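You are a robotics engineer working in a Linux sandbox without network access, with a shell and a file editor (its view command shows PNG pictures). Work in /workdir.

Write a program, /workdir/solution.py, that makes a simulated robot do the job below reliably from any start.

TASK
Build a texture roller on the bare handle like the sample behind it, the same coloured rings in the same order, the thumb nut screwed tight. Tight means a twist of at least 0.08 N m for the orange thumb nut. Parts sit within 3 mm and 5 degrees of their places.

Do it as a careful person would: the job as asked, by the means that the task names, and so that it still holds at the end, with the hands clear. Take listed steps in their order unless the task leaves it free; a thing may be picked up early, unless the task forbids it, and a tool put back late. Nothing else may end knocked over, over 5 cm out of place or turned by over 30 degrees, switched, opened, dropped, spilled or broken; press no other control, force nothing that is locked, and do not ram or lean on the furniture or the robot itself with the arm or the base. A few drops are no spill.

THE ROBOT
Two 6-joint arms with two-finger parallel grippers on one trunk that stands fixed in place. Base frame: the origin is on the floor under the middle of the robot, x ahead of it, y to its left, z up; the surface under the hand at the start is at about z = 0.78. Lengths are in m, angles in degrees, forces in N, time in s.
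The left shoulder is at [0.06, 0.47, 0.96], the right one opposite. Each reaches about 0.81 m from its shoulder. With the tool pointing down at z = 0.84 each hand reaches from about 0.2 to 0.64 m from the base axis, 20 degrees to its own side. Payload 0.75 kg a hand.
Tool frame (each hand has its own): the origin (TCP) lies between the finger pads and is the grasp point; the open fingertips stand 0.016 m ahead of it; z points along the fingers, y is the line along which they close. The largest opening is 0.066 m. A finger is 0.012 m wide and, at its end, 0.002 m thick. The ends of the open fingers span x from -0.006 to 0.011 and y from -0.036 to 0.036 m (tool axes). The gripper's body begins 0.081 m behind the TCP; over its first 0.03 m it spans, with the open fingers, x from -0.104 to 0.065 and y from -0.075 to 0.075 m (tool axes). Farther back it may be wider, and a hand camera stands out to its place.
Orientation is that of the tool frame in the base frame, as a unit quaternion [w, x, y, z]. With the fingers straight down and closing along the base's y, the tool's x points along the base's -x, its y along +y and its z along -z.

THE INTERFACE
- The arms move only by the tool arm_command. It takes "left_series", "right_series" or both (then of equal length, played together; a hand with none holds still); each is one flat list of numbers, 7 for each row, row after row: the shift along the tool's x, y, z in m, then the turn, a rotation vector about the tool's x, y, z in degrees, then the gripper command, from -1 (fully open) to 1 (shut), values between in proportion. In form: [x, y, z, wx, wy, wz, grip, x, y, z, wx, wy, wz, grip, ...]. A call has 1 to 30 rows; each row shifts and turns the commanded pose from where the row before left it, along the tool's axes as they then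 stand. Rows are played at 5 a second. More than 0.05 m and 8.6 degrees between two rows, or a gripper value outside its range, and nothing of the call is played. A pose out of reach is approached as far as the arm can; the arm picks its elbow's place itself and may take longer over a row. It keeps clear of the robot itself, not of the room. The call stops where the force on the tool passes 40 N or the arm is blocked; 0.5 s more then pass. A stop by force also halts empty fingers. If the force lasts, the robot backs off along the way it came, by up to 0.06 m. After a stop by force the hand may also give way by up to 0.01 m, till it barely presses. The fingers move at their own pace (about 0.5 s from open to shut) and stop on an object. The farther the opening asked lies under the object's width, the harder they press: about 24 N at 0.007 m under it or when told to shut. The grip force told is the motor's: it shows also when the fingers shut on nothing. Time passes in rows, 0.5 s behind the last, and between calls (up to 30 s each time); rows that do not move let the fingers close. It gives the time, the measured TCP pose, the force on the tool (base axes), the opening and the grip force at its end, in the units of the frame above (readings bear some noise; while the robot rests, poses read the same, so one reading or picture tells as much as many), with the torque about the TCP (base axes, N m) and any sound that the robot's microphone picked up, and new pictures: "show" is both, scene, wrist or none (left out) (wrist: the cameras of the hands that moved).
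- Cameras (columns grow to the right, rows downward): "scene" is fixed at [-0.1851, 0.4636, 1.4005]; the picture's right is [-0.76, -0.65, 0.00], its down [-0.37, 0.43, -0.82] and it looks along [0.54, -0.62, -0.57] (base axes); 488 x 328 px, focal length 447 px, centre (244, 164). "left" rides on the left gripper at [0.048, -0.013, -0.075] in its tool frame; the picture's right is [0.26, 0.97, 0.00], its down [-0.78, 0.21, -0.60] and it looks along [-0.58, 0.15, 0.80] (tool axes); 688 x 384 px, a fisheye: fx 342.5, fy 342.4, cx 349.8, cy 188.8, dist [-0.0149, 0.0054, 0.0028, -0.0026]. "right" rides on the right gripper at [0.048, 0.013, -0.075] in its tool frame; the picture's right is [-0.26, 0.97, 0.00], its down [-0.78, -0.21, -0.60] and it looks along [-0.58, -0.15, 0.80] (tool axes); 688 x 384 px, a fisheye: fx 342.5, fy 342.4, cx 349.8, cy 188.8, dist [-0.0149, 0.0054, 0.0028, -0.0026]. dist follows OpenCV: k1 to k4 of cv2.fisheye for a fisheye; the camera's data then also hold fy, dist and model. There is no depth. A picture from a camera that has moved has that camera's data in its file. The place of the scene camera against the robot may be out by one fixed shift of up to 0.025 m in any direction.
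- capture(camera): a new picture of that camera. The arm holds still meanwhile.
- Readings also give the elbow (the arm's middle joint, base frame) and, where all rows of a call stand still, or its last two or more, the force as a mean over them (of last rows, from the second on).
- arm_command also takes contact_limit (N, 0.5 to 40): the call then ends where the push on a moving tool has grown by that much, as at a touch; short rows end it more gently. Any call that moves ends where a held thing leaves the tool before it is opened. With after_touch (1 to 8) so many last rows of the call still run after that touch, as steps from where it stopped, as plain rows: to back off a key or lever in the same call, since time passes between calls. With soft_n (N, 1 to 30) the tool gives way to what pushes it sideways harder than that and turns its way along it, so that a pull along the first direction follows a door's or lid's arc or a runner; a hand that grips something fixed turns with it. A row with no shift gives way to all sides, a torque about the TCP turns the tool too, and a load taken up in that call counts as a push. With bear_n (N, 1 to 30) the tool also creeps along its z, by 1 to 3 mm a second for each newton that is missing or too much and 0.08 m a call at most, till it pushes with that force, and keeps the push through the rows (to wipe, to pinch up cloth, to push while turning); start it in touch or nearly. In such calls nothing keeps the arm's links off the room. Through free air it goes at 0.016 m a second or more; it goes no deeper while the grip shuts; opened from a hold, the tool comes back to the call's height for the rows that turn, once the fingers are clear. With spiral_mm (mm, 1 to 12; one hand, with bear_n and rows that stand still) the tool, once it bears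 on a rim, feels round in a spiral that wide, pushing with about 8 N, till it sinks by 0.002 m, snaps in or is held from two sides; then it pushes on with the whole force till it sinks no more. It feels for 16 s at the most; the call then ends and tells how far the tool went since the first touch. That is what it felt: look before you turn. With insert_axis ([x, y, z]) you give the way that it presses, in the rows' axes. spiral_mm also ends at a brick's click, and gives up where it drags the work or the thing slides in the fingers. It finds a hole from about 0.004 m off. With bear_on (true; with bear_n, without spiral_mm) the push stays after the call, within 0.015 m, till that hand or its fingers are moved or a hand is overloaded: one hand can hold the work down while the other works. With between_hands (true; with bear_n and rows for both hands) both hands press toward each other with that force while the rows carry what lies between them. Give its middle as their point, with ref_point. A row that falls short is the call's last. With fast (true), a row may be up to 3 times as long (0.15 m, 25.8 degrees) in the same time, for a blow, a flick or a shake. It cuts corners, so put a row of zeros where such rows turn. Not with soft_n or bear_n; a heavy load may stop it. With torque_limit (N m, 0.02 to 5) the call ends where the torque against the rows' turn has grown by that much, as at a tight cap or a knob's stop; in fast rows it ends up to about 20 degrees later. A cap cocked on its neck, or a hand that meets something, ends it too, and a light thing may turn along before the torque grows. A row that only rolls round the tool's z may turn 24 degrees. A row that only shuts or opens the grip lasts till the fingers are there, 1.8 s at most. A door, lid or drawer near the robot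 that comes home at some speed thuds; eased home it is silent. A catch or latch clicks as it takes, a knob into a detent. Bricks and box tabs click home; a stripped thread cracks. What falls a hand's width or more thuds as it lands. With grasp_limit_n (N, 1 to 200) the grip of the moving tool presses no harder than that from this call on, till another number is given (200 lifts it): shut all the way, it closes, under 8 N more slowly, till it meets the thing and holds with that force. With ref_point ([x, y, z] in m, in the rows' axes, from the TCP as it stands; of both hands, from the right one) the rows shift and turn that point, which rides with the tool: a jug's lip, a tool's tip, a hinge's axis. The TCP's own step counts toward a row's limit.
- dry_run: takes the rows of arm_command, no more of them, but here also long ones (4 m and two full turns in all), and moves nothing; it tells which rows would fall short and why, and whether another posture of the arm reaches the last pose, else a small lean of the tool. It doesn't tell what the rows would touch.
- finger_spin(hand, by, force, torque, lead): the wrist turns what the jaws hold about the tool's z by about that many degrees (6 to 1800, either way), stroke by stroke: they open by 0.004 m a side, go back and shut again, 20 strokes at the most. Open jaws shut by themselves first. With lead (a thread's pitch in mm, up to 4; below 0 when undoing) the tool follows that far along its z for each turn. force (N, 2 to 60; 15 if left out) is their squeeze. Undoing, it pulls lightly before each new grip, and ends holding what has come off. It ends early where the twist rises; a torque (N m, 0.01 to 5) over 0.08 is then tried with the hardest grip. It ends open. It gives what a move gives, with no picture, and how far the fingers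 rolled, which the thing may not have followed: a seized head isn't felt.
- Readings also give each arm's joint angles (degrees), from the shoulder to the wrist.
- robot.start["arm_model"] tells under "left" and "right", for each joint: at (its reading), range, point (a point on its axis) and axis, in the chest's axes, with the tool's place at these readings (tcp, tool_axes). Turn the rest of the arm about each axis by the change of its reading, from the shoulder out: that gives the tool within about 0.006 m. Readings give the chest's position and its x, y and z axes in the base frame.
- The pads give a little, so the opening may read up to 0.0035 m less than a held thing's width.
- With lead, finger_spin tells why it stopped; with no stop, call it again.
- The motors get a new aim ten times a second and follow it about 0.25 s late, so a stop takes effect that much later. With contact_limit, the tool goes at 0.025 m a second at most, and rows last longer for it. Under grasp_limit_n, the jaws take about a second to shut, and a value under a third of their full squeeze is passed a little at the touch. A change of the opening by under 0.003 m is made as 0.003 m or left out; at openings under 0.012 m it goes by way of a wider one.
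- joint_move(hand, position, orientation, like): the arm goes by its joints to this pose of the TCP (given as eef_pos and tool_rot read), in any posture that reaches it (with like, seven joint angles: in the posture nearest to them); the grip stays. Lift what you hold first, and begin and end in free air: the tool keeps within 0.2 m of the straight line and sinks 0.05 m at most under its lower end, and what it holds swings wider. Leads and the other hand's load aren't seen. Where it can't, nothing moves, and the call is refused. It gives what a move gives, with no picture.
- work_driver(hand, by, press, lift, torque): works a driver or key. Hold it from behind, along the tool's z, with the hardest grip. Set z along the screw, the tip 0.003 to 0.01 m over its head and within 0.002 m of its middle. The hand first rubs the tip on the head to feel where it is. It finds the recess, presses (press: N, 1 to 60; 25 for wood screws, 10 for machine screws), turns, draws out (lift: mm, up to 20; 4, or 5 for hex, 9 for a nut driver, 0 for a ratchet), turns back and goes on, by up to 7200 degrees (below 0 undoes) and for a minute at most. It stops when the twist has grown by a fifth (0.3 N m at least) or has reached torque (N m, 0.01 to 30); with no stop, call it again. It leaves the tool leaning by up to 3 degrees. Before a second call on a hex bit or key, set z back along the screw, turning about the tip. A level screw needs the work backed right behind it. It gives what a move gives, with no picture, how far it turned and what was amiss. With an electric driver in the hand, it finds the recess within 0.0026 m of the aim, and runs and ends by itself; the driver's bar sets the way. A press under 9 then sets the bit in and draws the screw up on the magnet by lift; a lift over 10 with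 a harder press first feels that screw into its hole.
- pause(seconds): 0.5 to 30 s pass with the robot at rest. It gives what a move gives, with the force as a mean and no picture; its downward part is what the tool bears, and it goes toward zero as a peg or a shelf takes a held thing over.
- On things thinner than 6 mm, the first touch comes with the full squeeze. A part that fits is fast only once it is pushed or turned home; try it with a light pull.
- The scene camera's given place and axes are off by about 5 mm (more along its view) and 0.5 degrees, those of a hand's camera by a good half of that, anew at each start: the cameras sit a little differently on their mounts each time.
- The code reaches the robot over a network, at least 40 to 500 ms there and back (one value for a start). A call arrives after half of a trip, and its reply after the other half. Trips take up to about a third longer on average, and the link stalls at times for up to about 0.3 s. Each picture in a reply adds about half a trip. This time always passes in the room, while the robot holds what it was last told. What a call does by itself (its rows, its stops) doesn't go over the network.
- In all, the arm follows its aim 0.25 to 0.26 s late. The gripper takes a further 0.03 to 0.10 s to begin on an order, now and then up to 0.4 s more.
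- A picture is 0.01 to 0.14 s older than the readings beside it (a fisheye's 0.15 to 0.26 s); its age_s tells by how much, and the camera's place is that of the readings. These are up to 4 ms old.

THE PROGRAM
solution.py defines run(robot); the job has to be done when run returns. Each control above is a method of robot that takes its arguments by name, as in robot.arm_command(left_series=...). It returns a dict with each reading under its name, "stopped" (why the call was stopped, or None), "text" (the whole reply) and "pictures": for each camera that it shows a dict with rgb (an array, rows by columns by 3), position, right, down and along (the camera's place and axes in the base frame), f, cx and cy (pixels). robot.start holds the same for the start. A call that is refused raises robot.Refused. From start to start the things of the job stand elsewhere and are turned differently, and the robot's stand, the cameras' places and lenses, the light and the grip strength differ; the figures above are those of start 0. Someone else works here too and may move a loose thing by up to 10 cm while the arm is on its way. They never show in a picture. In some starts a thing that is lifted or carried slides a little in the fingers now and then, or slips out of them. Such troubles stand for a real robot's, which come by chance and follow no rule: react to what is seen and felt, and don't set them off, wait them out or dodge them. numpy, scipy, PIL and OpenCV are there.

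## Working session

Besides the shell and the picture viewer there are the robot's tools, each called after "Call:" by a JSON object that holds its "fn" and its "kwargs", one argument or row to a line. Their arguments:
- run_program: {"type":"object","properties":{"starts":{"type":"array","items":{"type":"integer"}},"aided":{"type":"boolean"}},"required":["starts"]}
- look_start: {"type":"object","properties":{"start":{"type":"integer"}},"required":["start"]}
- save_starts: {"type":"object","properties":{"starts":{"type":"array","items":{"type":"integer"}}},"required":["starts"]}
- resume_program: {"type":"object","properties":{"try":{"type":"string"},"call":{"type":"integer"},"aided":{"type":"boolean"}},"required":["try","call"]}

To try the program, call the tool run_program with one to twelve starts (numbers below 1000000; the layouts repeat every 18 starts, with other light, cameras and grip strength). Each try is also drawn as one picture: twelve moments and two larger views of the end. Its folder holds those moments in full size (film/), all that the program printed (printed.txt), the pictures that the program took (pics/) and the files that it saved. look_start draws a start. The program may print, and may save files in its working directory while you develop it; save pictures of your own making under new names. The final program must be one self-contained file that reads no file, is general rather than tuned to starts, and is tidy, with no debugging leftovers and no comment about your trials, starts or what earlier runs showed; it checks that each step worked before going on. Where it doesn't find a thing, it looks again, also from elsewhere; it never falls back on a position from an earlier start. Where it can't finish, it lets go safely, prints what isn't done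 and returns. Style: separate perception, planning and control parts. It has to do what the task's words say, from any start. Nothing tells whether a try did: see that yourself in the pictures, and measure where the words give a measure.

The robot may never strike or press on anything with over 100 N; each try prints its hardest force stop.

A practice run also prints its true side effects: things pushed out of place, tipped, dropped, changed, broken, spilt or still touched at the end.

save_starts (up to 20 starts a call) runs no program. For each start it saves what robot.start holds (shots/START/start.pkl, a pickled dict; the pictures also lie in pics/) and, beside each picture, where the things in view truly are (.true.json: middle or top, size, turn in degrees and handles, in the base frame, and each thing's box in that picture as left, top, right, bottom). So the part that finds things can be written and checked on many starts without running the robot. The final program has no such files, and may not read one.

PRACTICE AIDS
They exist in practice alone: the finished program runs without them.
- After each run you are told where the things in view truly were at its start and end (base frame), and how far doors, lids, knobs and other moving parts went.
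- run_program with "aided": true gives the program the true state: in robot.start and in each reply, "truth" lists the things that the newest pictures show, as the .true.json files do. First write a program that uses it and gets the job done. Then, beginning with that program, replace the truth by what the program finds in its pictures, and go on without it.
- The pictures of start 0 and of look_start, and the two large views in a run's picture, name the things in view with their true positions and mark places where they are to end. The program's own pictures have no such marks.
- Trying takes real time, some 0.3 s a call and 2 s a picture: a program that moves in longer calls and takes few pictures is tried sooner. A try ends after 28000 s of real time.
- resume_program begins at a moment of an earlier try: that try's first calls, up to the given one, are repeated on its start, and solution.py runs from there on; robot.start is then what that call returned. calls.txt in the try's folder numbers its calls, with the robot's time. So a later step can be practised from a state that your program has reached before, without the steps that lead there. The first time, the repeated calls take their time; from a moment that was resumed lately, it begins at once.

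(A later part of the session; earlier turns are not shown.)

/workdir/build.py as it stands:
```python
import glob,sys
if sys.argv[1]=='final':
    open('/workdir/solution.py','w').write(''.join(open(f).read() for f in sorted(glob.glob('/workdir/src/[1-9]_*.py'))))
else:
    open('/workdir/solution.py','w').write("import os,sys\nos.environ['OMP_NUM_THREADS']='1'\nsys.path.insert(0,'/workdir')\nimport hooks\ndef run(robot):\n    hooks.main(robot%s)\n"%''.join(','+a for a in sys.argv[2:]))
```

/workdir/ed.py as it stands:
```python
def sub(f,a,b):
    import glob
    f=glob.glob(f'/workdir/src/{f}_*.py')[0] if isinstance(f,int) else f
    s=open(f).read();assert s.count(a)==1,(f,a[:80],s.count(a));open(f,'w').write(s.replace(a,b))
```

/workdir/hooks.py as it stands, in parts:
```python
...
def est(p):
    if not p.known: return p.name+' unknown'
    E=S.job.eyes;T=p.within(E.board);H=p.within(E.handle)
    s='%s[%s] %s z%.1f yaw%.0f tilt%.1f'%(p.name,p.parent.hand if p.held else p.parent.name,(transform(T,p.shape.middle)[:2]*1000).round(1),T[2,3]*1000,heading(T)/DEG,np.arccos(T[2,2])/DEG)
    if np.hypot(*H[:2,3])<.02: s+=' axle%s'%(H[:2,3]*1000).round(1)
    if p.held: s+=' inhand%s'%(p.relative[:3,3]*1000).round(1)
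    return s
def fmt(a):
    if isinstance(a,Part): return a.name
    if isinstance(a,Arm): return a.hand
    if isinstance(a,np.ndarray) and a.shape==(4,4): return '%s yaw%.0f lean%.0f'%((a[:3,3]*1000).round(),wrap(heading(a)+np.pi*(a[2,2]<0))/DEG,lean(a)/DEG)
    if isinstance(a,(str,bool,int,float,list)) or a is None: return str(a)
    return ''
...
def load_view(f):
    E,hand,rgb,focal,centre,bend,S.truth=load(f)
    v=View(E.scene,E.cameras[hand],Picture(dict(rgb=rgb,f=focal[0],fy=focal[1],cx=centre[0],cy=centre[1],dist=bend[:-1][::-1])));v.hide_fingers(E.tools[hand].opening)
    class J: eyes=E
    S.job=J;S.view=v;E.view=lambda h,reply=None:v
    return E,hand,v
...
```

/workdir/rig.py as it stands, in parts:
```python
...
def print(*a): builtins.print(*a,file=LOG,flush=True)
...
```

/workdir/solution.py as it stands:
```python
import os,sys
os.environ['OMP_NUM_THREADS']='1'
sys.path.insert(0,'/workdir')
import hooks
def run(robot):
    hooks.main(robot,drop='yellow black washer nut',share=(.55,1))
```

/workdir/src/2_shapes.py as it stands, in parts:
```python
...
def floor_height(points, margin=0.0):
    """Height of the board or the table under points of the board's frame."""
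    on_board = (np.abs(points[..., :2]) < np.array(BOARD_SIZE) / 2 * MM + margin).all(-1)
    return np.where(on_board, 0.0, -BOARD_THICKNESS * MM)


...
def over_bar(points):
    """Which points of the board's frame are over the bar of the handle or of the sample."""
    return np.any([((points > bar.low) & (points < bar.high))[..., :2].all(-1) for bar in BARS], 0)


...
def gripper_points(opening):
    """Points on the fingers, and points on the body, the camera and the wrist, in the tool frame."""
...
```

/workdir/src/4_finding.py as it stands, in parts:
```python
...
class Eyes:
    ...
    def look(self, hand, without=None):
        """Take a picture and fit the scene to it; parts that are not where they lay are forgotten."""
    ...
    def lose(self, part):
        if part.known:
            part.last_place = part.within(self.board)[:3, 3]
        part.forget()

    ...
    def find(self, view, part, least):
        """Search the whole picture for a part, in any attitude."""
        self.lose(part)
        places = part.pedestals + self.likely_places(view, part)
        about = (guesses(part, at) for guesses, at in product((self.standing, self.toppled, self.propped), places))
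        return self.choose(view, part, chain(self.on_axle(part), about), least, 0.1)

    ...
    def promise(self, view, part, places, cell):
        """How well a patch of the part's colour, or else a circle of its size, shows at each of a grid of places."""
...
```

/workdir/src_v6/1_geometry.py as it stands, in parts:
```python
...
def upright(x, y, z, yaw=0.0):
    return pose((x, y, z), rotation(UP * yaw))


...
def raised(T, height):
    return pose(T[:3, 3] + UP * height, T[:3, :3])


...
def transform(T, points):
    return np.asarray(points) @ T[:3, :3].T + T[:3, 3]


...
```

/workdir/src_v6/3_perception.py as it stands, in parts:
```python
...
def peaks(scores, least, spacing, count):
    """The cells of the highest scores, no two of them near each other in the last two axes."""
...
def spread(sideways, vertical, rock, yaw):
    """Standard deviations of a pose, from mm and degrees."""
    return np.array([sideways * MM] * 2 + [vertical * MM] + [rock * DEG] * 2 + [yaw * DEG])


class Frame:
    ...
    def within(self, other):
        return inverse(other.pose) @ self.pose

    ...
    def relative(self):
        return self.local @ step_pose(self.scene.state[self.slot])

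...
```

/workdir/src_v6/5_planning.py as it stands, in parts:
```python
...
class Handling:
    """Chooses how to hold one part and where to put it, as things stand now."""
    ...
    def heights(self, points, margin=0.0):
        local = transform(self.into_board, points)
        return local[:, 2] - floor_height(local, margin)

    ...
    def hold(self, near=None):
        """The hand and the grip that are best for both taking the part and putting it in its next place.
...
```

```bash
cd /workdir && cat > p2.py <<'E'
from ed import sub
sub(5,'''        """The pose, raised if the fingertips would be in the board or the table."""
        tips = transform(T, gripper_points(self.kind.opening)[0])
        return raised(T, max(0.0, 0.3 * MM - self.heights(tips, 3 * MM).min()))
''','''        """The pose, raised if the fingertips would be in the table, the board, or a bar between them."""
        tips = transform(T, gripper_points(self.kind.opening)[0])
        least = BAR_HEIGHT + 1 if over_bar(transform(self.into_board @ T, FINGERTIP)) else 0.3
        return raised(T, max(0.0, least * MM - self.heights(tips, 3 * MM).min()))
''')
sub(4,'''        scores = np.array([self.promise(view, part, floor, cell), self.promise(view, part, bars, cell) * over_bar(bars)])
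        return [(floor, bars)[level][row, column] for level, row, column in peaks(scores, 0.15, int(24 * MM / cell), 6)]
''','''        scores = self.promise(view, part, floor, cell), self.promise(view, part, bars, cell) * over_bar(bars)
        return [np.array([floor, bars])[peak] for peak in peaks(np.array(scores), 0.15, int(24 * MM / cell), 6)]
''')
sub(4,'''        floor = np.dstack([x, y, floor_height(np.dstack([x, y]))])
        bars = np.dstack([x, y, np.full_like(x, BAR_HEIGHT * MM)])
        scores = self.promise(view, part, floor, cell), self.promise(view, part, bars, cell) * over_bar(bars)
        return [np.array([floor, bars])[peak] for peak in peaks(np.array(scores), 0.15, int(24 * MM / cell), 6)]
''','''        levels = floor_height(np.dstack([x, y])), np.full_like(x, BAR_HEIGHT * MM)
        places = np.array([np.dstack([x, y, z]) for z in levels])
        scores = np.array([self.promise(view, part, level, cell) for level in places])
        scores[1] *= over_bar(places[1])
        return [places[peak] for peak in peaks(scores, 0.15, int(24 * MM / cell), 6)]
''')
E
python p2.py; cat > t41.py <<'E'
import sys,glob,re
from hooks import *
for f in ['051_start114/view_0313_right.pkl','051_start117/view_0422_left.pkl','051_start118/view_0330_right.pkl']:
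    E,hand,v=load_view('runs/'+f);p=E.parts['washer'];E.lose(p);p.ruled_out=[]
    v=E.look(hand);r=E.find(v,p,0.8);print(est(p))
    for x in (None,-50,-48,-42):
        if x: p.put(E.board,upright(x*MM,p.relative[1,3],.0132),spread(1,1,1,1))
        try:
            h=Handling(E,p).hold();print(x,'%.1f'%h.cost,h.hand,fmt(p.within(E.board)@h.grip))
        except Trouble as t: print(x,t)
E
python t41.py; python build.py dev "drop='washer nut disc'" "share=(.4,1)"
```

```text
washer[board] [-45.2 -27. ] z13.2 yaw0 tilt0.0
None 13.4 right [-47. -24.  30.] yaw120 lean0
-50 4.7 right [-50. -23.  30.] yaw90 lean0
-48 5.9 right [-48. -26.  31.] yaw75 lean10
-42 13.7 right [-44. -24.  30.] yaw120 lean0
washer[board] [-44.2  -4.6] z13.2 yaw0 tilt0.0
None 11.3 left [-45.  -1.  30.] yaw105 lean0
-50 4.7 left [-50.  -1.  30.] yaw90 lean0
-48 4.8 left [-48.  -1.  30.] yaw90 lean0
-42 11.2 left [-42.  -1.  30.] yaw90 lean0
washer[board] [-45.9 -45.9] z13.3 yaw-0 tilt0.1
None 7.7 right [-46. -45.  31.] yaw75 lean10
-50 4.4 right [-50. -42.  30.] yaw90 lean0
-48 5.0 right [-48. -42.  30.] yaw90 lean0
-42 16.1 right [-40. -43.  30.] yaw45 lean0
```

```bash
cd /workdir && python build.py dev "drop='yellow black washer nut'" "share=(.55,1)"; cat solution.py
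```

```text
import os,sys
os.environ['OMP_NUM_THREADS']='1'
sys.path.insert(0,'/workdir')
import hooks
def run(robot):
    hooks.main(robot,drop='yellow black washer nut',share=(.55,1))
```

Call:
{"fn": "run_program", "kwargs": {
  "starts": [114,117,118,120,121,122],
  "aided": true
}}

```text
start 114: the program ran to its end; ended at 1129 s after 712 calls; force stops 0; side effects: none; picture: runs/052_start114/film.png
truly, at the start (base frame, m): square core middle [0.342, -0.246, 0.822], turned -39.0 degrees; blue texture ring middle [0.368, 0.203, 0.795], turned -90.0 degrees; yellow texture ring middle [0.446, 0.123, 0.795], turned -90.0 degrees; red texture ring middle [0.29, 0.203, 0.795], turned -90.0 degrees; green texture ring middle [0.29, 0.123, 0.795], turned -90.0 degrees; black texture ring middle [0.446, 0.203, 0.795], turned -90.0 degrees; white end disc middle [0.418, -0.257, 0.799], turned -90.0 degrees; steel washer middle [0.323, -0.193, 0.798], turned -90.0 degrees; orange thumb nut middle [0.375, -0.324, 0.787], turned -23.0 degrees; sample roller middle [0.446, -0.049, 0.842], turned -90.0 degrees; bare roller handle middle [0.318, -0.053, 0.84], turned -90.0 degrees; roller board middle [0.368, -0.025, 0.79], turned -90.0 degrees; purple texture ring middle [0.368, 0.123, 0.795], turned -90.0 degrees; black marker middle [0.553, -0.298, 0.788], turned -137.0 degrees; ochre paint tube cap middle [0.613, -0.24, 0.799], turned 118.0 degrees; white paper scrap middle [0.604, -0.196, 0.78], its own corners [[0.57, -0.192, 0.78], [0.578, -0.256, 0.78], [0.633, -0.18, 0.78], [0.633, -0.153, 0.78]], 100% lying open
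truly, at the end (base frame, m): blue texture ring middle [0.319, 0.015, 0.818], turned -126.0 degrees; yellow texture ring middle [0.319, 0.015, 0.83], turned -36.0 degrees; red texture ring middle [0.319, 0.015, 0.842], turned -36.0 degrees; green texture ring middle [0.319, 0.015, 0.854], turned -126.0 degrees; black texture ring middle [0.319, 0.015, 0.866], turned -36.0 degrees; white end disc middle [0.318, 0.015, 0.875], turned -110.0 degrees; orange thumb nut middle [0.318, 0.015, 0.888], turned -131.0 degrees; black marker middle [0.553, -0.298, 0.788], turned -137.0 degrees; purple texture ring middle [0.368, 0.123, 0.795], turned -90.0 degrees; bare roller handle middle [0.318, -0.053, 0.84], turned -90.0 degrees; ochre paint tube cap middle [0.613, -0.24, 0.799], turned 118.0 degrees; roller board middle [0.368, -0.025, 0.79], turned -90.0 degrees; white paper scrap middle [0.604, -0.196, 0.78], its own corners [[0.57, -0.192, 0.78], [0.578, -0.256, 0.78], [0.633, -0.18, 0.78], [0.633, -0.153, 0.78]], 100% lying open; sample roller middle [0.446, -0.049, 0.842], turned -90.0 degrees; paint palette middle [0.675, -0.354, 0.788], turned -89.0 degrees; black ink pad lid middle [0.593, -0.124, 0.794], turned -138.0 degrees
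77 Trying again, as the left hand is held up.
123 Trying again, as practice drop.
123 The yellow has slipped out of the fingers.
254 Trying again, as practice drop.
254 The black has slipped out of the fingers.
342 Trying again, as practice drop.
342 The washer has slipped out of the fingers.
404 Trying again, as practice drop.
404 The nut has slipped out of the fingers.
418 Trying again, as the nut has moved.
422 Trying again, as the nut has moved.
445 Trying again, as the right arm was stopped: stopped in row 3 (right hand): the held thing left the tool; the commanded pose is now the measured one.
445 The nut has slipped out of the fingers.
464 Trying again, as the nut has swung in the fingers.
468 Trying again, as the nut has swung in the fingers.
484 Trying again, as the nut has not gone over the axle.
487 Trying again, as the right arm was stopped: a pose is out of reach.
490 Trying again, as the right arm was stopped: a pose is out of reach.
493 Trying again, as the right arm was stopped: a pose is out of reach.
496 Trying again, as the right arm was stopped: a pose is out of reach.
499 Trying again, as the right arm was stopped: a pose is out of reach.
502 Trying again, as the right arm was stopped: a pose is out of reach.
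505 Trying again, as the right arm was stopped: a pose is out of reach.
508 Trying again, as the right arm was stopped: a pose is out of reach.
511 Trying again, as the right arm was stopped: a pose is out of reach.
514 Trying again, as the right arm was stopped: a pose is out of reach.
514 The nut has slipped out of the fingers.
546 Trying again, as the left hand is held up.
709 The roller is built (blue, yellow, red, green, black); the nut took a twist of 0.23 N m.
712 end cpu 152

start 117: the program ran to its end; ended at 1523 s after 726 calls; force stops 0; side effects: tr washer on the floor; picture: runs/052_start117/film.png
truly, at the start (base frame, m): square core middle [0.288, -0.23, 0.822], turned 126.0 degrees; blue texture ring middle [0.368, 0.253, 0.795], turned -90.0 degrees; yellow texture ring middle [0.446, 0.173, 0.795], turned -90.0 degrees; red texture ring middle [0.29, 0.253, 0.795], turned -90.0 degrees; green texture ring middle [0.29, 0.173, 0.795], turned -90.0 degrees; black texture ring middle [0.446, 0.253, 0.795], turned -90.0 degrees; white end disc middle [0.418, -0.207, 0.799], turned -90.0 degrees; steel washer middle [0.323, -0.143, 0.798], turned -90.0 degrees; orange thumb nut middle [0.42, -0.305, 0.787], turned 102.0 degrees; sample roller middle [0.446, 0.001, 0.842], turned -90.0 degrees; purple texture ring middle [0.368, 0.173, 0.795], turned -90.0 degrees; bare roller handle middle [0.318, -0.003, 0.84], turned -90.0 degrees; roller board middle [0.368, 0.025, 0.79], turned -90.0 degrees; black marker middle [0.553, -0.248, 0.788], turned -137.0 degrees; ochre paint tube cap middle [0.613, -0.19, 0.799], turned 118.0 degrees; black ink pad lid middle [0.593, -0.074, 0.794], turned -138.0 degrees
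truly, at the end (base frame, m): blue texture ring middle [0.317, 0.065, 0.818], turned -148.0 degrees; yellow texture ring middle [0.317, 0.065, 0.83], turned -58.0 degrees; red texture ring middle [0.317, 0.065, 0.842], turned -57.0 degrees; green texture ring middle [0.317, 0.065, 0.854], turned -147.0 degrees; black texture ring middle [0.317, 0.066, 0.866], turned -147.0 degrees; white end disc middle [0.317, 0.065, 0.875], turned -74.0 degrees; orange thumb nut middle [0.42, -0.305, 0.787], turned 102.0 degrees; purple texture ring middle [0.367, 0.173, 0.795], turned -90.0 degrees; black marker middle [0.553, -0.248, 0.788], turned -137.0 degrees; sample roller middle [0.445, 0.001, 0.842], turned -90.0 degrees; ochre paint tube cap middle [0.613, -0.19, 0.799], turned 118.0 degrees; bare roller handle middle [0.317, -0.003, 0.84], turned -90.0 degrees; roller board middle [0.367, 0.025, 0.79], turned -90.0 degrees; sponge middle [0.64, 0.235, 0.796]; white paper scrap middle [0.604, -0.146, 0.78], its own corners [[0.57, -0.142, 0.78], [0.578, -0.206, 0.78], [0.633, -0.13, 0.78], [0.633, -0.103, 0.78]], 100% lying open; paint palette middle [0.675, -0.304, 0.788], turned -89.0 degrees
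truly, parts that move: punch button slides from 0 (shut) to 4 (open) mm: -0 at the start, -0 to -0 on the way, -0 at the end
88 Trying again, as the yellow is no longer where it was.
108 Trying again, as practice drop.
108 The yellow has slipped out of the fingers.
149 Trying again, as the yellow is no longer where it was.
187 Trying again, as the left hand is held up.
295 Trying again, as practice drop.
295 The black has slipped out of the fingers.
402 Trying again, as practice drop.
402 The washer has slipped out of the fingers.
445 Trying again, as no hand can take the washer.
445 Trying again, as no hand can take the washer.
445 Trying again, as no hand can take the washer.
503 Trying again, as no hand can take the washer.
503 Trying again, as no hand can take the washer.
503 Trying again, as no hand can take the washer.
559 Trying again, as no hand can take the washer.
559 Trying again, as no hand can take the washer.
559 Trying again, as no hand can take the washer.
617 Trying again, as no hand can take the washer.
617 Trying again, as no hand can take the washer.
617 Trying again, as no hand can take the washer.
673 Trying again, as no hand can take the washer.
673 Trying again, as no hand can take the washer.
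673 Trying again, as no hand can take the washer.
725 Trying again, as no hand can take the washer.
725 Trying again, as no hand can take the washer.
725 Giving up, as the washer does not go on. Not done: put on the washer, put on the nut, tighten the nut.
726 end cpu 295

start 118: the program ran to its end; ended at 1121 s after 630 calls; force stops 0; side effects: none; picture: runs/052_start118/film.png
truly, at the start (base frame, m): square core middle [0.386, -0.005, 0.822], turned -65.0 degrees; blue texture ring middle [0.368, 0.203, 0.795], turned -90.0 degrees; yellow texture ring middle [0.446, 0.123, 0.795], turned -90.0 degrees; red texture ring middle [0.29, 0.203, 0.795], turned -90.0 degrees; green texture ring middle [0.29, 0.123, 0.795], turned -90.0 degrees; black texture ring middle [0.446, 0.203, 0.795], turned -90.0 degrees; white end disc middle [0.418, -0.257, 0.799], turned -90.0 degrees; steel washer middle [0.323, -0.193, 0.798], turned -90.0 degrees; orange thumb nut middle [0.341, -0.338, 0.787], turned -159.0 degrees; purple texture ring middle [0.368, 0.123, 0.795], turned -90.0 degrees; sample roller middle [0.446, -0.049, 0.842], turned -90.0 degrees; bare roller handle middle [0.318, -0.053, 0.84], turned -90.0 degrees; roller board middle [0.368, -0.025, 0.79], turned -90.0 degrees; sponge middle [0.64, 0.185, 0.796]; black ink pad lid middle [0.593, -0.124, 0.794], turned -138.0 degrees; black ink pad middle [0.593, -0.124, 0.787], turned -138.0 degrees
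truly, at the end (base frame, m): blue texture ring middle [0.318, 0.015, 0.818], turned -152.0 degrees; yellow texture ring middle [0.318, 0.015, 0.83], turned -152.0 degrees; red texture ring middle [0.318, 0.015, 0.842], turned -62.0 degrees; green texture ring middle [0.318, 0.015, 0.854], turned -152.0 degrees; black texture ring middle [0.318, 0.015, 0.866], turned 118.0 degrees; white end disc middle [0.319, 0.015, 0.875], turned -41.0 degrees; orange thumb nut middle [0.319, 0.015, 0.888], turned 146.0 degrees; purple texture ring middle [0.369, 0.122, 0.795], turned -90.0 degrees; black marker middle [0.553, -0.298, 0.788], turned -137.0 degrees; bare roller handle middle [0.318, -0.053, 0.84], turned -90.0 degrees; ochre paint tube cap middle [0.613, -0.24, 0.799], turned 118.0 degrees; white paper scrap middle [0.604, -0.196, 0.78], its own corners [[0.57, -0.191, 0.78], [0.578, -0.256, 0.78], [0.633, -0.18, 0.78], [0.633, -0.153, 0.78]], 100% lying open; roller board middle [0.369, -0.025, 0.79], turned -90.0 degrees
92 Trying again, as practice drop.
92 The yellow has slipped out of the fingers.
225 Trying again, as practice drop.
225 The black has slipped out of the fingers.
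307 Trying again, as practice drop.
307 The washer has slipped out of the fingers.
325 Trying again, as the fingers missed the washer.
335 Trying again, as the fingers missed the washer.
343 Trying again, as the fingers missed the washer.
389 Trying again, as no hand can take the washer.
389 Trying again, as no hand can take the washer.
389 Trying again, as no hand can take the washer.
441 Trying again, as no hand can take the washer.
441 Trying again, as no hand can take the washer.
441 Trying again, as no hand can take the washer.
481 Trying again, as practice drop.
481 The nut has slipped out of the fingers.
627 The roller is built (blue, yellow, red, green, black); the nut took a twist of 0.24 N m.
630 end cpu 143

start 120: the program ran to its end; ended at 1162 s after 566 calls; force stops 0; side effects: none; picture: runs/052_start120/film.png
truly, at the start (base frame, m): square core middle [0.392, -0.309, 0.793], turned -88.0 degrees; blue texture ring middle [0.468, 0.253, 0.795], turned -90.0 degrees; yellow texture ring middle [0.546, 0.173, 0.795], turned -90.0 degrees; red texture ring middle [0.39, 0.253, 0.795], turned -90.0 degrees; green texture ring middle [0.39, 0.173, 0.795], turned -90.0 degrees; black texture ring middle [0.546, 0.253, 0.795], turned -90.0 degrees; white end disc middle [0.518, -0.207, 0.799], turned -90.0 degrees; steel washer middle [0.423, -0.143, 0.798], turned -90.0 degrees; orange thumb nut middle [0.423, -0.207, 0.796], turned -90.0 degrees; bare roller handle middle [0.418, -0.003, 0.84], turned -90.0 degrees; purple texture ring middle [0.468, 0.173, 0.795], turned -90.0 degrees; roller board middle [0.468, 0.025, 0.79], turned -90.0 degrees; sample roller middle [0.546, 0.001, 0.842], turned -90.0 degrees
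truly, at the end (base frame, m): blue texture ring middle [0.416, 0.065, 0.818], turned 179.0 degrees; yellow texture ring middle [0.417, 0.065, 0.83], turned 89.0 degrees; red texture ring middle [0.416, 0.065, 0.842], turned 179.0 degrees; green texture ring middle [0.416, 0.065, 0.854], turned 179.0 degrees; black texture ring middle [0.416, 0.065, 0.866], turned -91.0 degrees; white end disc middle [0.417, 0.066, 0.875], turned -180.0 degrees; orange thumb nut middle [0.417, 0.066, 0.888], turned -42.0 degrees; purple texture ring middle [0.468, 0.173, 0.795], turned -90.0 degrees
100 Trying again, as practice drop.
100 The yellow has slipped out of the fingers.
225 Trying again, as practice drop.
225 The black has slipped out of the fingers.
341 Trying again, as practice drop.
341 The washer has slipped out of the fingers.
401 Trying again, as practice drop.
401 The nut has slipped out of the fingers.
564 The roller is built (blue, yellow, red, green, black); the nut took a twist of 0.49 N m.
566 end cpu 161

start 121: the program ran to its end; ended at 1133 s after 637 calls; force stops 0; side effects: none; picture: runs/052_start121/film.png
truly, at the start (base frame, m): square core middle [0.353, -0.067, 0.822], turned 92.0 degrees; blue texture ring middle [0.468, 0.303, 0.795], turned -90.0 degrees; yellow texture ring middle [0.546, 0.223, 0.795], turned -90.0 degrees; red texture ring middle [0.39, 0.303, 0.795], turned -90.0 degrees; green texture ring middle [0.39, 0.223, 0.795], turned -90.0 degrees; black texture ring middle [0.546, 0.303, 0.795], turned -90.0 degrees; white end disc middle [0.518, -0.157, 0.799], turned -90.0 degrees; steel washer middle [0.423, -0.093, 0.798], turned -90.0 degrees; orange thumb nut middle [0.527, -0.227,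 0.787], turned 23.0 degrees; bare roller handle middle [0.418, 0.047, 0.84], turned -90.0 degrees; roller board middle [0.468, 0.075, 0.79], turned -90.0 degrees; purple texture ring middle [0.468, 0.223, 0.795], turned -90.0 degrees; sample roller middle [0.546, 0.051, 0.842], turned -90.0 degrees
truly, at the end (base frame, m): blue texture ring middle [0.416, 0.116, 0.818], turned -144.0 degrees; yellow texture ring middle [0.416, 0.115, 0.83], turned 125.0 degrees; red texture ring middle [0.416, 0.115, 0.842], turned -145.0 degrees; green texture ring middle [0.416, 0.115, 0.854], turned -145.0 degrees; black texture ring middle [0.416, 0.115, 0.866], turned -145.0 degrees; white end disc middle [0.417, 0.115, 0.875], turned -149.0 degrees; orange thumb nut middle [0.417, 0.115, 0.888], turned 125.0 degrees; purple texture ring middle [0.466, 0.225, 0.795], turned -93.0 degrees; bare roller handle middle [0.417, 0.048, 0.84], turned -90.0 degrees; roller board middle [0.467, 0.075, 0.79], turned -90.0 degrees; sample roller middle [0.545, 0.05, 0.842], turned -90.0 degrees
truly, parts that move: punch button slides from 0 (shut) to 4 (open) mm: -0 at the start, -0 to -0 on the way, -0 at the end
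113 Trying again, as practice drop.
113 The yellow has slipped out of the fingers.
229 Trying again, as the left hand is held up.
270 Trying again, as practice drop.
270 The black has slipped out of the fingers.
391 Trying again, as practice drop.
391 The washer has slipped out of the fingers.
427 Trying again, as the washer has not gone over the axle.
473 Trying again, as practice drop.
473 The nut has slipped out of the fingers.
635 The roller is built (blue, yellow, red, green, black); the nut took a twist of 0.29 N m.
637 end cpu 130

start 122: the program ran to its end; ended at 820 s after 518 calls; force stops 0; side effects: none; picture: runs/052_start122/film.png
truly, at the start (base frame, m): square core middle [0.524, 0.003, 0.822], turned -127.0 degrees; blue texture ring middle [0.518, 0.253, 0.795], turned -90.0 degrees; yellow texture ring middle [0.596, 0.173, 0.795], turned -90.0 degrees; red texture ring middle [0.44, 0.253, 0.795], turned -90.0 degrees; green texture ring middle [0.44, 0.173, 0.795], turned -90.0 degrees; black texture ring middle [0.596, 0.253, 0.795], turned -90.0 degrees; white end disc middle [0.568, -0.207, 0.799], turned -90.0 degrees; steel washer middle [0.473, -0.143, 0.798], turned -90.0 degrees; orange thumb nut middle [0.484, -0.244, 0.796], turned -126.0 degrees; bare roller handle middle [0.468, -0.003, 0.84], turned -90.0 degrees; purple texture ring middle [0.518, 0.173, 0.795], turned -90.0 degrees; roller board middle [0.518, 0.025, 0.79], turned -90.0 degrees; sample roller middle [0.596, 0.001, 0.842], turned -90.0 degrees
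truly, at the end (base frame, m): blue texture ring middle [0.467, 0.065, 0.818], turned -136.0 degrees; yellow texture ring middle [0.467, 0.065, 0.83], turned -46.0 degrees; red texture ring middle [0.467, 0.065, 0.842], turned -136.0 degrees; green texture ring middle [0.467, 0.065, 0.854], turned -136.0 degrees; black texture ring middle [0.467, 0.065, 0.866], turned -136.0 degrees; white end disc middle [0.467, 0.065, 0.875], turned -102.0 degrees; orange thumb nut middle [0.467, 0.065, 0.888], turned 165.0 degrees; purple texture ring middle [0.517, 0.172, 0.795], turned -90.0 degrees
103 Trying again, as practice drop.
103 The yellow has slipped out of the fingers.
233 Trying again, as practice drop.
233 The black has slipped out of the fingers.
318 Trying again, as practice drop.
318 The washer has slipped out of the fingers.
378 Trying again, as practice drop.
378 The nut has slipped out of the fingers.
516 The roller is built (blue, yellow, red, green, black); the nut took a twist of 0.30 N m.
518 end cpu 118
```

```bash
cd /workdir && ./lg 052_start114 404 550 " (deliver|mount|stock) " | head -110
```

```text
404 shut 0.0
404 PRINT Trying again, as practice drop.
404 PRINT The nut has slipped out of the fingers.
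405 search nut
405 travel left [294 6 973] yaw0 lean0
409 find True nut[board] [-8.3 -5.8] z12.3 yaw-52 tilt91.4 b1.04 TRUE [-10 -5] z[-4 30] yaw39.0 tilt90
409 confirm nut 0.8
409 travel right [344 -64 985] yaw35 lean0
413 watch True nut[board] [-8.6 -5.6] z11.7 yaw-55 tilt91.1 b0.84 fix0.64 TRUE [-10 -5] z[-4 30] yaw39.0 tilt90
413 pick nut
413 hold 52.8 right [366 -36 813] yaw126 lean1 -> 48.3 handle [0 0 98] yaw120 lean0 tool [335 -3 897] yaw50 lean90
414 travel right [366 -36 858] yaw126 lean1
416 watch True nut[board] [-9.7 -4.4] z13.5 yaw125 tilt74.9 b0.67 fix0.66 TRUE [-10 -5] z[-4 30] yaw39.0 tilt90
416 hold 32.5 right [364 -33 816] yaw126 lean10 -> 22.7 handle [0 0 98] yaw-15 lean0 tool [319 12 902] yaw-16 lean65
416 take right nut [364 -33 816] yaw126 lean10
418 watch True nut[board] [-9.1 -5 ] z10.9 yaw-81 tilt90.7 b0.93 fix0.68 TRUE [-10 -5] z[-4 30] yaw39.0 tilt90
418 PRINT Trying again, as the nut has moved.
418 pick nut
418 hold 54.3 right [366 -35 812] yaw127 lean1 -> 48.4 handle [0 0 98] yaw120 lean0 tool [335 -3 897] yaw75 lean90
418 travel right [366 -35 857] yaw127 lean1
420 watch True nut[board] [-10.5 -4.8] z12.8 yaw132 tilt74.8 b0.62 fix0.66 TRUE [-10 -5] z[-4 30] yaw39.0 tilt90
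420 hold 31.4 right [363 -33 815] yaw127 lean10 -> 22.7 handle [0 0 98] yaw-15 lean0 tool [319 12 902] yaw-16 lean65
420 take right nut [363 -33 815] yaw127 lean10
422 watch True nut[board] [-9 -5.3] z12.0 yaw-110 tilt90.4 b0.93 fix0.67 TRUE [-10 -5] z[-4 30] yaw39.0 tilt90
422 PRINT Trying again, as the nut has moved.
422 pick nut
422 hold 52.5 right [366 -35 813] yaw128 lean1 -> 48.4 handle [0 0 98] yaw120 lean0 tool [335 -3 897] yaw80 lean90
422 travel right [366 -35 858] yaw128 lean1
424 watch True nut[board] [-9.5 -5.1] z15.0 yaw131 tilt73.9 b0.67 fix0.65 TRUE [-10 -5] z[-4 30] yaw39.0 tilt90
424 hold 26.2 right [364 -33 817] yaw127 lean14 -> 18.7 handle [0 0 98] yaw-15 lean0 tool [320 11 903] yaw-16 lean60
424 take right nut [364 -33 817] yaw127 lean14
426 watch True nut[board] [-9.7 -6.5] z20.2 yaw128 tilt74.3 b0.80 fix0.67 TRUE [-10 -5] z[-4 30] yaw39.0 tilt90
431 settled 5 [-0.2 -1.5 -3.9] q[59 49 56 -10 85 -70]
443 settled 11 [0.4 0.2 0.7] q[59 50 57 -10 82 -69]
444 shut 19.5
444 thread_on nut [0 0 98] yaw-15 lean0
444 travel right [319 11 930] yaw-20 lean60
445 STOP stopped in row 3 (right hand): the held thing left the tool; the commanded pose is now the measured one
445 PRINT Trying again, as the right arm was stopped: stopped in row 3 (right hand): the held thing left the tool; the commanded pose is now the measured one.
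445 PRINT The nut has slipped out of the fingers.
446 search nut
446 travel right [337 -49 973] yaw0 lean0
449 find True nut[board] [-8.8 -9.5] z12.5 yaw-47 tilt91.1 b0.95 TRUE [-11 -8] z[-1 27] yaw39.0 tilt90
449 confirm nut 0.8
449 travel right [344 -68 986] yaw35 lean0
451 watch True nut[board] [-9 -9.3] z11.7 yaw-52 tilt92.1 b0.82 fix0.57 TRUE [-11 -8] z[-1 27] yaw39.0 tilt90
451 pick nut
451 hold 56.2 right [366 -39 813] yaw125 lean2 -> 48.2 handle [0 0 98] yaw120 lean0 tool [335 -3 897] yaw80 lean90
452 travel right [366 -39 858] yaw125 lean2
454 watch True nut[board] [-8.8 -8.6] z13.7 yaw127 tilt75.2 b0.67 fix0.45 TRUE [-11 -8] z[-1 27] yaw39.0 tilt90
454 hold 34.0 right [367 -38 817] yaw125 lean5 -> 26.6 handle [0 0 98] yaw-15 lean0 tool [319 12 901] yaw-16 lean70
454 take right nut [367 -38 817] yaw125 lean5
456 watch True nut[board] [-8 -9.9] z15.0 yaw126 tilt83.1 b0.77 fix0.38 TRUE [-11 -8] z[-1 27] yaw39.0 tilt90
457 settled 1 [-1.1 -0.2 1.9] q[56 45 61 -2 79 -71]
460 settled 2 [0 -0.6 -0 ] q[56 47 63 -2 76 -72]
461 shut 23.4
461 thread_on nut [0 0 98] yaw0 lean0
461 travel right [317 8 924] yaw-0 lean78
464 watch True nut[right] [-50.7 41.5] z134.9 yaw1 tilt21.8 axle[1.5 0.8] inhand[7.9 0.1 13.7] b0.77 fix0.58 TRUE [-43 41] z[132 149] yaw-177.0 tilt7
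464 PRINT Trying again, as the nut has swung in the fingers.
464 lift_and_look nut
466 watch True nut[right] [-50.5 41.4] z134.4 yaw1 tilt21.7 axle[1.8 0.3] inhand[8 0.1 13.6] b0.64 fix0.55 TRUE [-43 41] z[132 149] yaw-177.0 tilt7
466 thread_on nut [0 0 98] yaw-15 lean0
466 travel right [323 9 925] yaw-19 lean57
468 watch True nut[right] [-52.7 39.2] z124.8 yaw-15 tilt21.2 axle[-5.9 -1 ] inhand[12.1 0.6 15 ] b0.63 fix0.34 TRUE [-46 38] z[118 144] yaw168.0 tilt29
468 PRINT Trying again, as the nut has swung in the fingers.
468 lift_and_look nut
470 watch True nut[right] [-53 39.8] z124.6 yaw-15 tilt21.0 axle[-6.6 -2.7] inhand[12.1 0.5 15.1] b0.66 fix0.54 TRUE [-45 37] z[117 143] yaw168.0 tilt29
470 thread_on nut [0 0 98] yaw0 lean0
470 travel right [319 9 927] yaw-4 lean77
472 watch True nut[right] [-44.7 41.1] z129.3 yaw-1 tilt1.1 axle[4 -2.1] inhand[12 0.6 15.1] b0.64 fix0.55 TRUE [-40 43] z[131 149] yaw-178.0 tilt7
476 settled 3 [-0.6 0.4 -1 ] q[82 44 82 -80 80 121]
477 watch True nut[right] [-49.5 43.1] z108.4 yaw-1 tilt0.9 axle[-0.8 -0 ] inhand[12.1 0.5 15.2] b0.65 fix0.37 TRUE [-44 45] z[110 128] yaw-178.0 tilt8
483 settled 6 [0.2 0.7 -0.2] q[82 45 81 -80 80 121]
484 watch True nut[right] [-45.5 42.7] z99.1 yaw-1 tilt1.5 axle[3.1 -0.5] inhand[11 0.4 16.9] b0.63 fix0.61 TRUE [-43 45] z[100 118] yaw-179.0 tilt8
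484 PRINT Trying again, as the nut has not gone over the axle.
484 lift_and_look nut
486 watch True nut[right] [-46.2 42.8] z112.5 yaw-1 tilt2.1 axle[2 -1] inhand[11.1 0.4 17 ] b0.73 fix0.48 TRUE [-43 45] z[113 131] yaw-179.0 tilt8
486 set_aside nut
486 set_down nut [-96 72 0] yaw-1 lean2
486 travel right [269 40 828] yaw2 lean77
487 TEXT right hand out of reach, approached as far as the arm can: row 18 (row 18: the arm would meet the robot's body; short by 0.005 m and 0.0 degrees)
487 PRINT Trying again, as the right arm was stopped: a pose is out of reach.
487 lift_and_look nut
489 watch True nut[right] [-98.3 74.5] z103.6 yaw-1 tilt2.0 inhand[11.2 0.4 16.9] b0.71 fix0.60 TRUE [-94 75] z[104 122] yaw-179.0 tilt8
489 set_aside nut
489 set_down nut [-96 72 0] yaw-1 lean2
489 travel right [269 40 829] yaw5 lean77
490 TEXT right hand out of reach, approached as far as the arm can: row 17 (row 17: the arm would meet the robot's body; short by 0.009 m and 0.0 degrees)
490 PRINT Trying again, as the right arm was stopped: a pose is out of reach.
490 lift_and_look nut
492 watch True nut[right] [-93.9 68.8] z99.4 yaw-1 tilt2.5 inhand[11 0.3 17.1] b0.72 fix0.54 TRUE [-90 70] z[99 118] yaw-179.0 tilt8
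492 set_aside nut
492 set_down nut [-96 72 1] yaw-1 lean2
492 travel right [269 40 828] yaw8 lean78
493 TEXT right hand out of reach, approached as far as the arm can: row 17 (row 17: the arm would meet the robot's body; short by 0.004 m and 0.0 degrees)
493 PRINT Trying again, as the right arm was stopped: a pose is out of reach.
493 lift_and_look nut
495 watch True nut[right] [-97.7 70.3] z102.9 yaw-2 tilt10.5 inhand[11 0.9 15.4] b0.80 fix0.59 TRUE [-90 71] z[101 121] yaw179.0 tilt12
495 set_aside nut
495 set_down nut [-97 72 2] yaw-2 lean11
495 travel right [270 40 830] yaw9 lean77
496 TEXT right hand out of reach, approached as far as the arm can: row 17 (row 17: the arm would meet the robot's body; short by 0.009 m and 0.0 degrees)
496 PRINT Trying again, as the right arm was stopped: a pose is out of reach.
496 lift_and_look nut
498 watch True nut[right] [-96.3 72.1] z100.2 yaw-1 tilt10.4 inhand[11 1 15.5] b0.77 fix0.53 TRUE [-90 72] z[99 119] yaw180.0 tilt12
498 set_aside nut
498 set_down nut [-97 72 2] yaw-1 lean10
498 travel right [270 40 830] yaw11 lean78
499 TEXT right hand out of reach, approached as far as the arm can: row 18 (row 18: the arm would meet the robot's body; short by 0.011 m and 0.0 degrees)
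```

```bash
cd /workdir && ./lg 052_start118 307 475 " (deliver|mount|stock|travel) " | grep -v "find False" | head -70; echo; ./lg 052_start117 400 505 " (deliver|mount|stock|travel) " | grep -v "find False" | head -20
```

```text
307 shut 0.0
307 PRINT Trying again, as practice drop.
307 PRINT The washer has slipped out of the fingers.
308 search washer
311 find True washer[board] [-48.1 -24.3] z13.2 yaw0 tilt0.0 b1.12 TRUE [-49 -24] z[14 17] yaw-49.0 tilt0
311 confirm washer 0.8
313 watch True washer[board] [-48.2 -24.1] z13.1 yaw-0 tilt0.0 b1.02 fix0.59 TRUE [-49 -24] z[14 17] yaw-49.0 tilt0
313 pick washer
313 hold 5.1 right [320 -47 818] yaw89 lean0 -> 0.4 handle [0 0 95] yaw0 lean0 tool [318 17 900] yaw90 lean0
316 watch True washer[board] [-48.2 -23.7] z13.4 yaw-0 tilt0.1 b0.91 fix0.74 TRUE [-49 -24] z[14 17] yaw-49.0 tilt0
316 hold 4.7 right [320 -47 818] yaw89 lean0 -> 0.4 handle [0 0 95] yaw0 lean0 tool [318 17 900] yaw90 lean0
316 take right washer [320 -47 818] yaw89 lean0
318 watch True washer[board] [-48.2 -23.5] z13.1 yaw-0 tilt0.2 b0.89 fix0.79 TRUE [-49 -24] z[14 17] yaw-49.0 tilt0
318 settled 0 [0.3 0.1 6.3] q[60 37 79 -3 63 -29]
323 settled 4 [-0.4 -0.5 -3 ] q[60 39 80 -2 61 -29]
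324 shut 27.1
325 PRINT Trying again, as the fingers missed the washer.
325 pick washer
325 hold 5.2 right [320 -46 819] yaw89 lean0 -> 0.4 handle [0 0 95] yaw15 lean0 tool [317 17 901] yaw105 lean0
327 watch True washer[board] [-48.7 -23.5] z13.4 yaw0 tilt0.1 b0.97 fix0.70 TRUE [-48 -24] z[14 17] yaw-48.0 tilt0
327 hold 4.4 right [320 -47 819] yaw90 lean0 -> 0.4 handle [0 0 95] yaw15 lean0 tool [317 18 900] yaw105 lean0
327 take right washer [320 -47 819] yaw90 lean0
329 watch True washer[board] [-48.7 -23.5] z13.5 yaw0 tilt0.1 b0.89 fix0.77 TRUE [-48 -24] z[14 17] yaw-48.0 tilt0
329 settled 0 [0.1 1 5.5] q[59 37 79 -2 63 -30]
333 settled 3 [0.1 -0.7 -2.4] q[59 39 80 -2 61 -29]
334 shut 27.1
335 PRINT Trying again, as the fingers missed the washer.
335 pick washer
335 hold 4.3 right [320 -46 819] yaw90 lean0 -> 0.4 handle [0 0 95] yaw15 lean0 tool [317 18 900] yaw105 lean0
337 watch True washer[board] [-48.3 -23.4] z13.5 yaw1 tilt0.1 b0.96 fix0.72 TRUE [-48 -24] z[14 17] yaw-48.0 tilt0
337 hold 4.5 right [320 -46 819] yaw90 lean0 -> 0.4 handle [0 0 95] yaw15 lean0 tool [317 18 900] yaw105 lean0
337 take right washer [320 -46 819] yaw90 lean0
339 watch True washer[board] [-48.2 -23.2] z13.1 yaw1 tilt0.2 b0.96 fix0.79 TRUE [-48 -24] z[14 17] yaw-48.0 tilt0
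339 settled 0 [0.7 0 6.1] q[59 37 79 -2 63 -30]
341 settled 1 [-1.2 0.4 0.2] q[60 39 79 -3 62 -29]
342 shut 27.1
343 PRINT Trying again, as the fingers missed the washer.
343 search washer
386 find True washer[board] [43.9 -9.8] z0.0 yaw-0 tilt0.0 b0.66 TRUE [-48 -24] z[14 17] yaw-47.0 tilt0
386 confirm washer 0.66
389 watch True washer[board] [44.2 -12.3] z0.0 yaw-0 tilt0.0 b0.69 fix0.66 TRUE [-48 -24] z[14 17] yaw-47.0 tilt0
389 pick washer
389 PRINT Trying again, as no hand can take the washer.
389 pick washer
389 PRINT Trying again, as no hand can take the washer.
389 pick washer
389 PRINT Trying again, as no hand can take the washer.
389 search washer
422 find True washer[board] [-1.4 147.1] z11.6 yaw-0 tilt11.5 b0.73 TRUE [-48 -24] z[14 17] yaw-47.0 tilt0
422 confirm washer 0.66
424 watch False washer unknown b0.00 fix0.63 TRUE [-48 -24] z[14 17] yaw-47.0 tilt0
433 find True washer[board] [147.1 -314.3] z-9.0 yaw-0 tilt0.0 b0.66 TRUE [-48 -24] z[14 17] yaw-47.0 tilt0
433 confirm washer 0.66
435 watch False washer unknown b0.00 fix0.77 TRUE [-48 -24] z[14 17] yaw-47.0 tilt0
439 find True washer[board] [44.1 -12.1] z0.0 yaw-0 tilt0.0 b0.69 TRUE [-48 -24] z[14 17] yaw-47.0 tilt0
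439 confirm washer 0.66
441 watch True washer[board] [44.2 -12.5] z0.0 yaw-0 tilt0.0 b0.70 fix0.66 TRUE [-48 -24] z[14 17] yaw-47.0 tilt0
441 pick washer
441 PRINT Trying again, as no hand can take the washer.
441 pick washer
441 PRINT Trying again, as no hand can take the washer.
441 pick washer
441 PRINT Trying again, as no hand can take the washer.
441 search washer
445 find True washer[board] [-47.5 -24 ] z13.3 yaw0 tilt0.1 b1.12 TRUE [-48 -24] z[14 17] yaw-47.0 tilt0
445 confirm washer 0.8
447 watch True washer[board] [-47.6 -23.9] z13.2 yaw-0 tilt0.0 b1.05 fix0.60 TRUE [-48 -24] z[14 17] yaw-47.0 tilt0
447 pick washer
447 hold 5.3 right [321 -45 819] yaw89 lean0 -> 0.4 handle [0 0 95] yaw15 lean0 tool [317 19 901] yaw105 lean0
450 watch True washer[board] [-47.8 -23.6] z13.5 yaw0 tilt0.1 b0.94 fix0.72 TRUE [-48 -24] z[14 17] yaw-47.0 tilt0

400 PRINT DROP washer[right] [-49.3 19.3] z140.8 yaw-26 tilt0.6 inhand[1.6 -0 12.9]
401 TEXT heard: thud
402 TEXT heard: thud
402 shut 0.0
402 PRINT Trying again, as practice drop.
402 PRINT The washer has slipped out of the fingers.
403 search washer
436 find True washer[board] [143.7 -315.1] z-8.7 yaw0 tilt4.1 b0.73 TRUE [-508 -579] z[-790 -768] yaw-131.0 tilt90
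436 confirm washer 0.66
439 watch False washer unknown b0.00 fix0.77 TRUE [-508 -579] z[-790 -768] yaw-131.0 tilt90
442 find True washer[board] [43.7 -11.8] z0.0 yaw-0 tilt0.1 b0.69 TRUE [-508 -579] z[-790 -768] yaw-131.0 tilt90
442 confirm washer 0.66
445 watch True washer[board] [44.2 -12.7] z0.2 yaw-0 tilt1.7 b0.68 fix0.64 TRUE [-508 -579] z[-790 -768] yaw-131.0 tilt90
445 pick washer
445 PRINT Trying again, as no hand can take the washer.
445 pick washer
445 PRINT Trying again, as no hand can take the washer.
445 pick washer
445 PRINT Trying again, as no hand can take the washer.
445 search washer
```

```bash
cd /workdir && for r in runs/0[3-5]*; do [ -f $r/log.txt ] && grep -hE " hold [0-9]" $r/log.txt | sed -E 's/ +/ /g; s/\[ /[/g; s/\.( |\])/\1/g' | awk -v r=$(basename $r) '{for(i=1;i<=NF;i++) if($i=="hold"){c=$(i+1)}; if(c>11) print r,$0}' ; done | cut -c1-170 | awk '{k=$1; if(n[k]++<2) print}' | head -50
```

```text
033_start95  287 443 hold 12.2 right [534 -115 805] yaw77 lean30 -> 5.8 handle [0 0 95] yaw-15 lean0 tool [460 71 900] yaw62 lean30
033_start95  290 452 hold 12.5 right [534 -114 805] yaw77 lean30 -> 5.8 handle [0 0 95] yaw-15 lean0 tool [460 71 901] yaw62 lean30
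033_start96  48 124 hold 16.2 right [356 -217 818] yaw102 lean34 -> 11.0 handle [0 0 95] yaw-15 lean0 tool [313 16 934] yaw165 lean60
033_start96  51 138 hold 19.2 right [361 -215 811] yaw97 lean42 -> 11.0 handle [0 0 95] yaw-15 lean0 tool [313 16 934] yaw165 lean60
034_start95  383 624 hold 15.4 right [405 -301 796] yaw-14 lean38 -> 11.1 board [-102 34 15] yaw65 lean77 tool [411 70 814] yaw17 lean38
034_start95  386 635 hold 15.8 right [405 -301 795] yaw-13 lean39 -> 11.1 board [-102 34 15] yaw-115 lean77 tool [411 69 814] yaw17 lean38
035_start95  383 624 hold 16.5 right [400 -308 796] yaw-59 lean40 -> 10.9 board [-99 30 15] yaw143 lean77 tool [414 67 814] yaw62 lean36
035_start95  386 635 hold 17.2 right [400 -308 795] yaw-58 lean39 -> 12.1 board [-99 30 15] yaw-37 lean77 tool [414 66 814] yaw62 lean38
037_start95  383 624 hold 16.2 right [398 -301 800] yaw151 lean35 -> 10.9 board [-132 -328 6] yaw9 lean77 tool [388 -289 800] yaw122 lean40
037_start95  386 638 hold 17.4 right [401 -301 800] yaw152 lean38 -> 10.9 board [-130 -327 6] yaw-171 lean77 tool [390 -289 800] yaw122 lean40
038_start102  24 76 hold 18.6 right [395 -331 805] yaw91 lean34 -> 13.1 handle [0 0 95] yaw0 lean0 tool [408 64 934] yaw-180 lean65
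038_start102  27 89 hold 19.7 right [398 -332 804] yaw92 lean37 -> 13.1 handle [0 0 95] yaw0 lean0 tool [409 65 935] yaw-180 lean65
040_start86  274 603 hold 11.7 left [520 141 814] yaw-105 lean3 -> 1.1 handle [0 0 75] yaw42 lean0 tool [475 71 881] yaw-48 lean20
040_start86  276 608 hold 11.7 left [520 141 814] yaw-105 lean2 -> 1.1 handle [0 0 75] yaw42 lean0 tool [475 71 881] yaw-48 lean20
042_start86  260 570 hold 21.6 left [515 144 815] yaw-50 lean34 -> 7.9 handle [0 0 75] yaw-49 lean0 tool [472 75 882] yaw-48 lean40
042_start86  263 580 hold 18.9 left [515 144 815] yaw-50 lean35 -> 8.0 handle [0 0 75] yaw-49 lean0 tool [472 75 882] yaw-48 lean40
047_start1403  400 587 hold 11.3 left [458 46 808] yaw-99 lean20 -> 1.2 handle [0 0 75] yaw121 lean0 tool [417 18 883] yaw-14 lean20
050_start1403  210 334 hold 17.5 left [490 33 806] yaw-69 lean30 -> 2.9 handle [0 0 75] yaw31 lean0 tool [417 18 882] yaw-44 lean30
050_start1403  283 439 hold 15.0 left [491 31 807] yaw-69 lean20 -> 1.2 handle [0 0 75] yaw31 lean0 tool [418 16 882] yaw-14 lean20
051_start114  377 617 hold 13.2 right [514 -338 801] yaw133 lean21 -> 6.6 handle [0 0 95] yaw30 lean0 tool [318 18 892] yaw164 lean40
051_start114  551 1056 hold 13.4 right [525 -341 799] yaw-29 lean28 -> 8.5 handle [0 0 95] yaw15 lean0 tool [324 18 897] yaw-15 lean40
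051_start118  532 991 hold 15.5 right [415 -39 810] yaw-0 lean16 -> 0.2 handle [0 0 95] yaw105 lean0 tool [315 20 905] yaw105 lean0
051_start118  591 1150 hold 18.7 right [513 -332 804] yaw110 lean8 -> 7.3 handle [0 0 95] yaw-150 lean0 tool [325 9 893] yaw-45 lean40
052_start114  348 495 hold 12.1 right [329 -74 818] yaw74 lean0 -> 0.5 handle [0 0 95] yaw-90 lean0 tool [329 8 900] yaw-17 lean0
052_start114  351 502 hold 11.1 right [329 -73 818] yaw74 lean0 -> 0.5 handle [0 0 95] yaw-75 lean0 tool [329 9 900] yaw-2 lean0
052_start117  145 294 hold 23.6 right [362 85 822] yaw48 lean36 -> 14.6 handle [0 0 75] yaw123 lean0 tool [323 54 871] yaw-57 lean65
052_start117  154 328 hold 22.9 left [368 96 820] yaw41 lean41 -> 12.5 handle [0 0 75] yaw33 lean0 tool [308 63 880] yaw18 lean50
052_start120  24 71 hold 18.4 right [398 -332 804] yaw91 lean34 -> 13.0 handle [0 0 95] yaw0 lean0 tool [411 63 932] yaw-180 lean65
052_start120  27 83 hold 20.0 right [401 -334 801] yaw92 lean37 -> 13.0 handle [0 0 95] yaw0 lean0 tool [412 63 932] yaw-180 lean65
```

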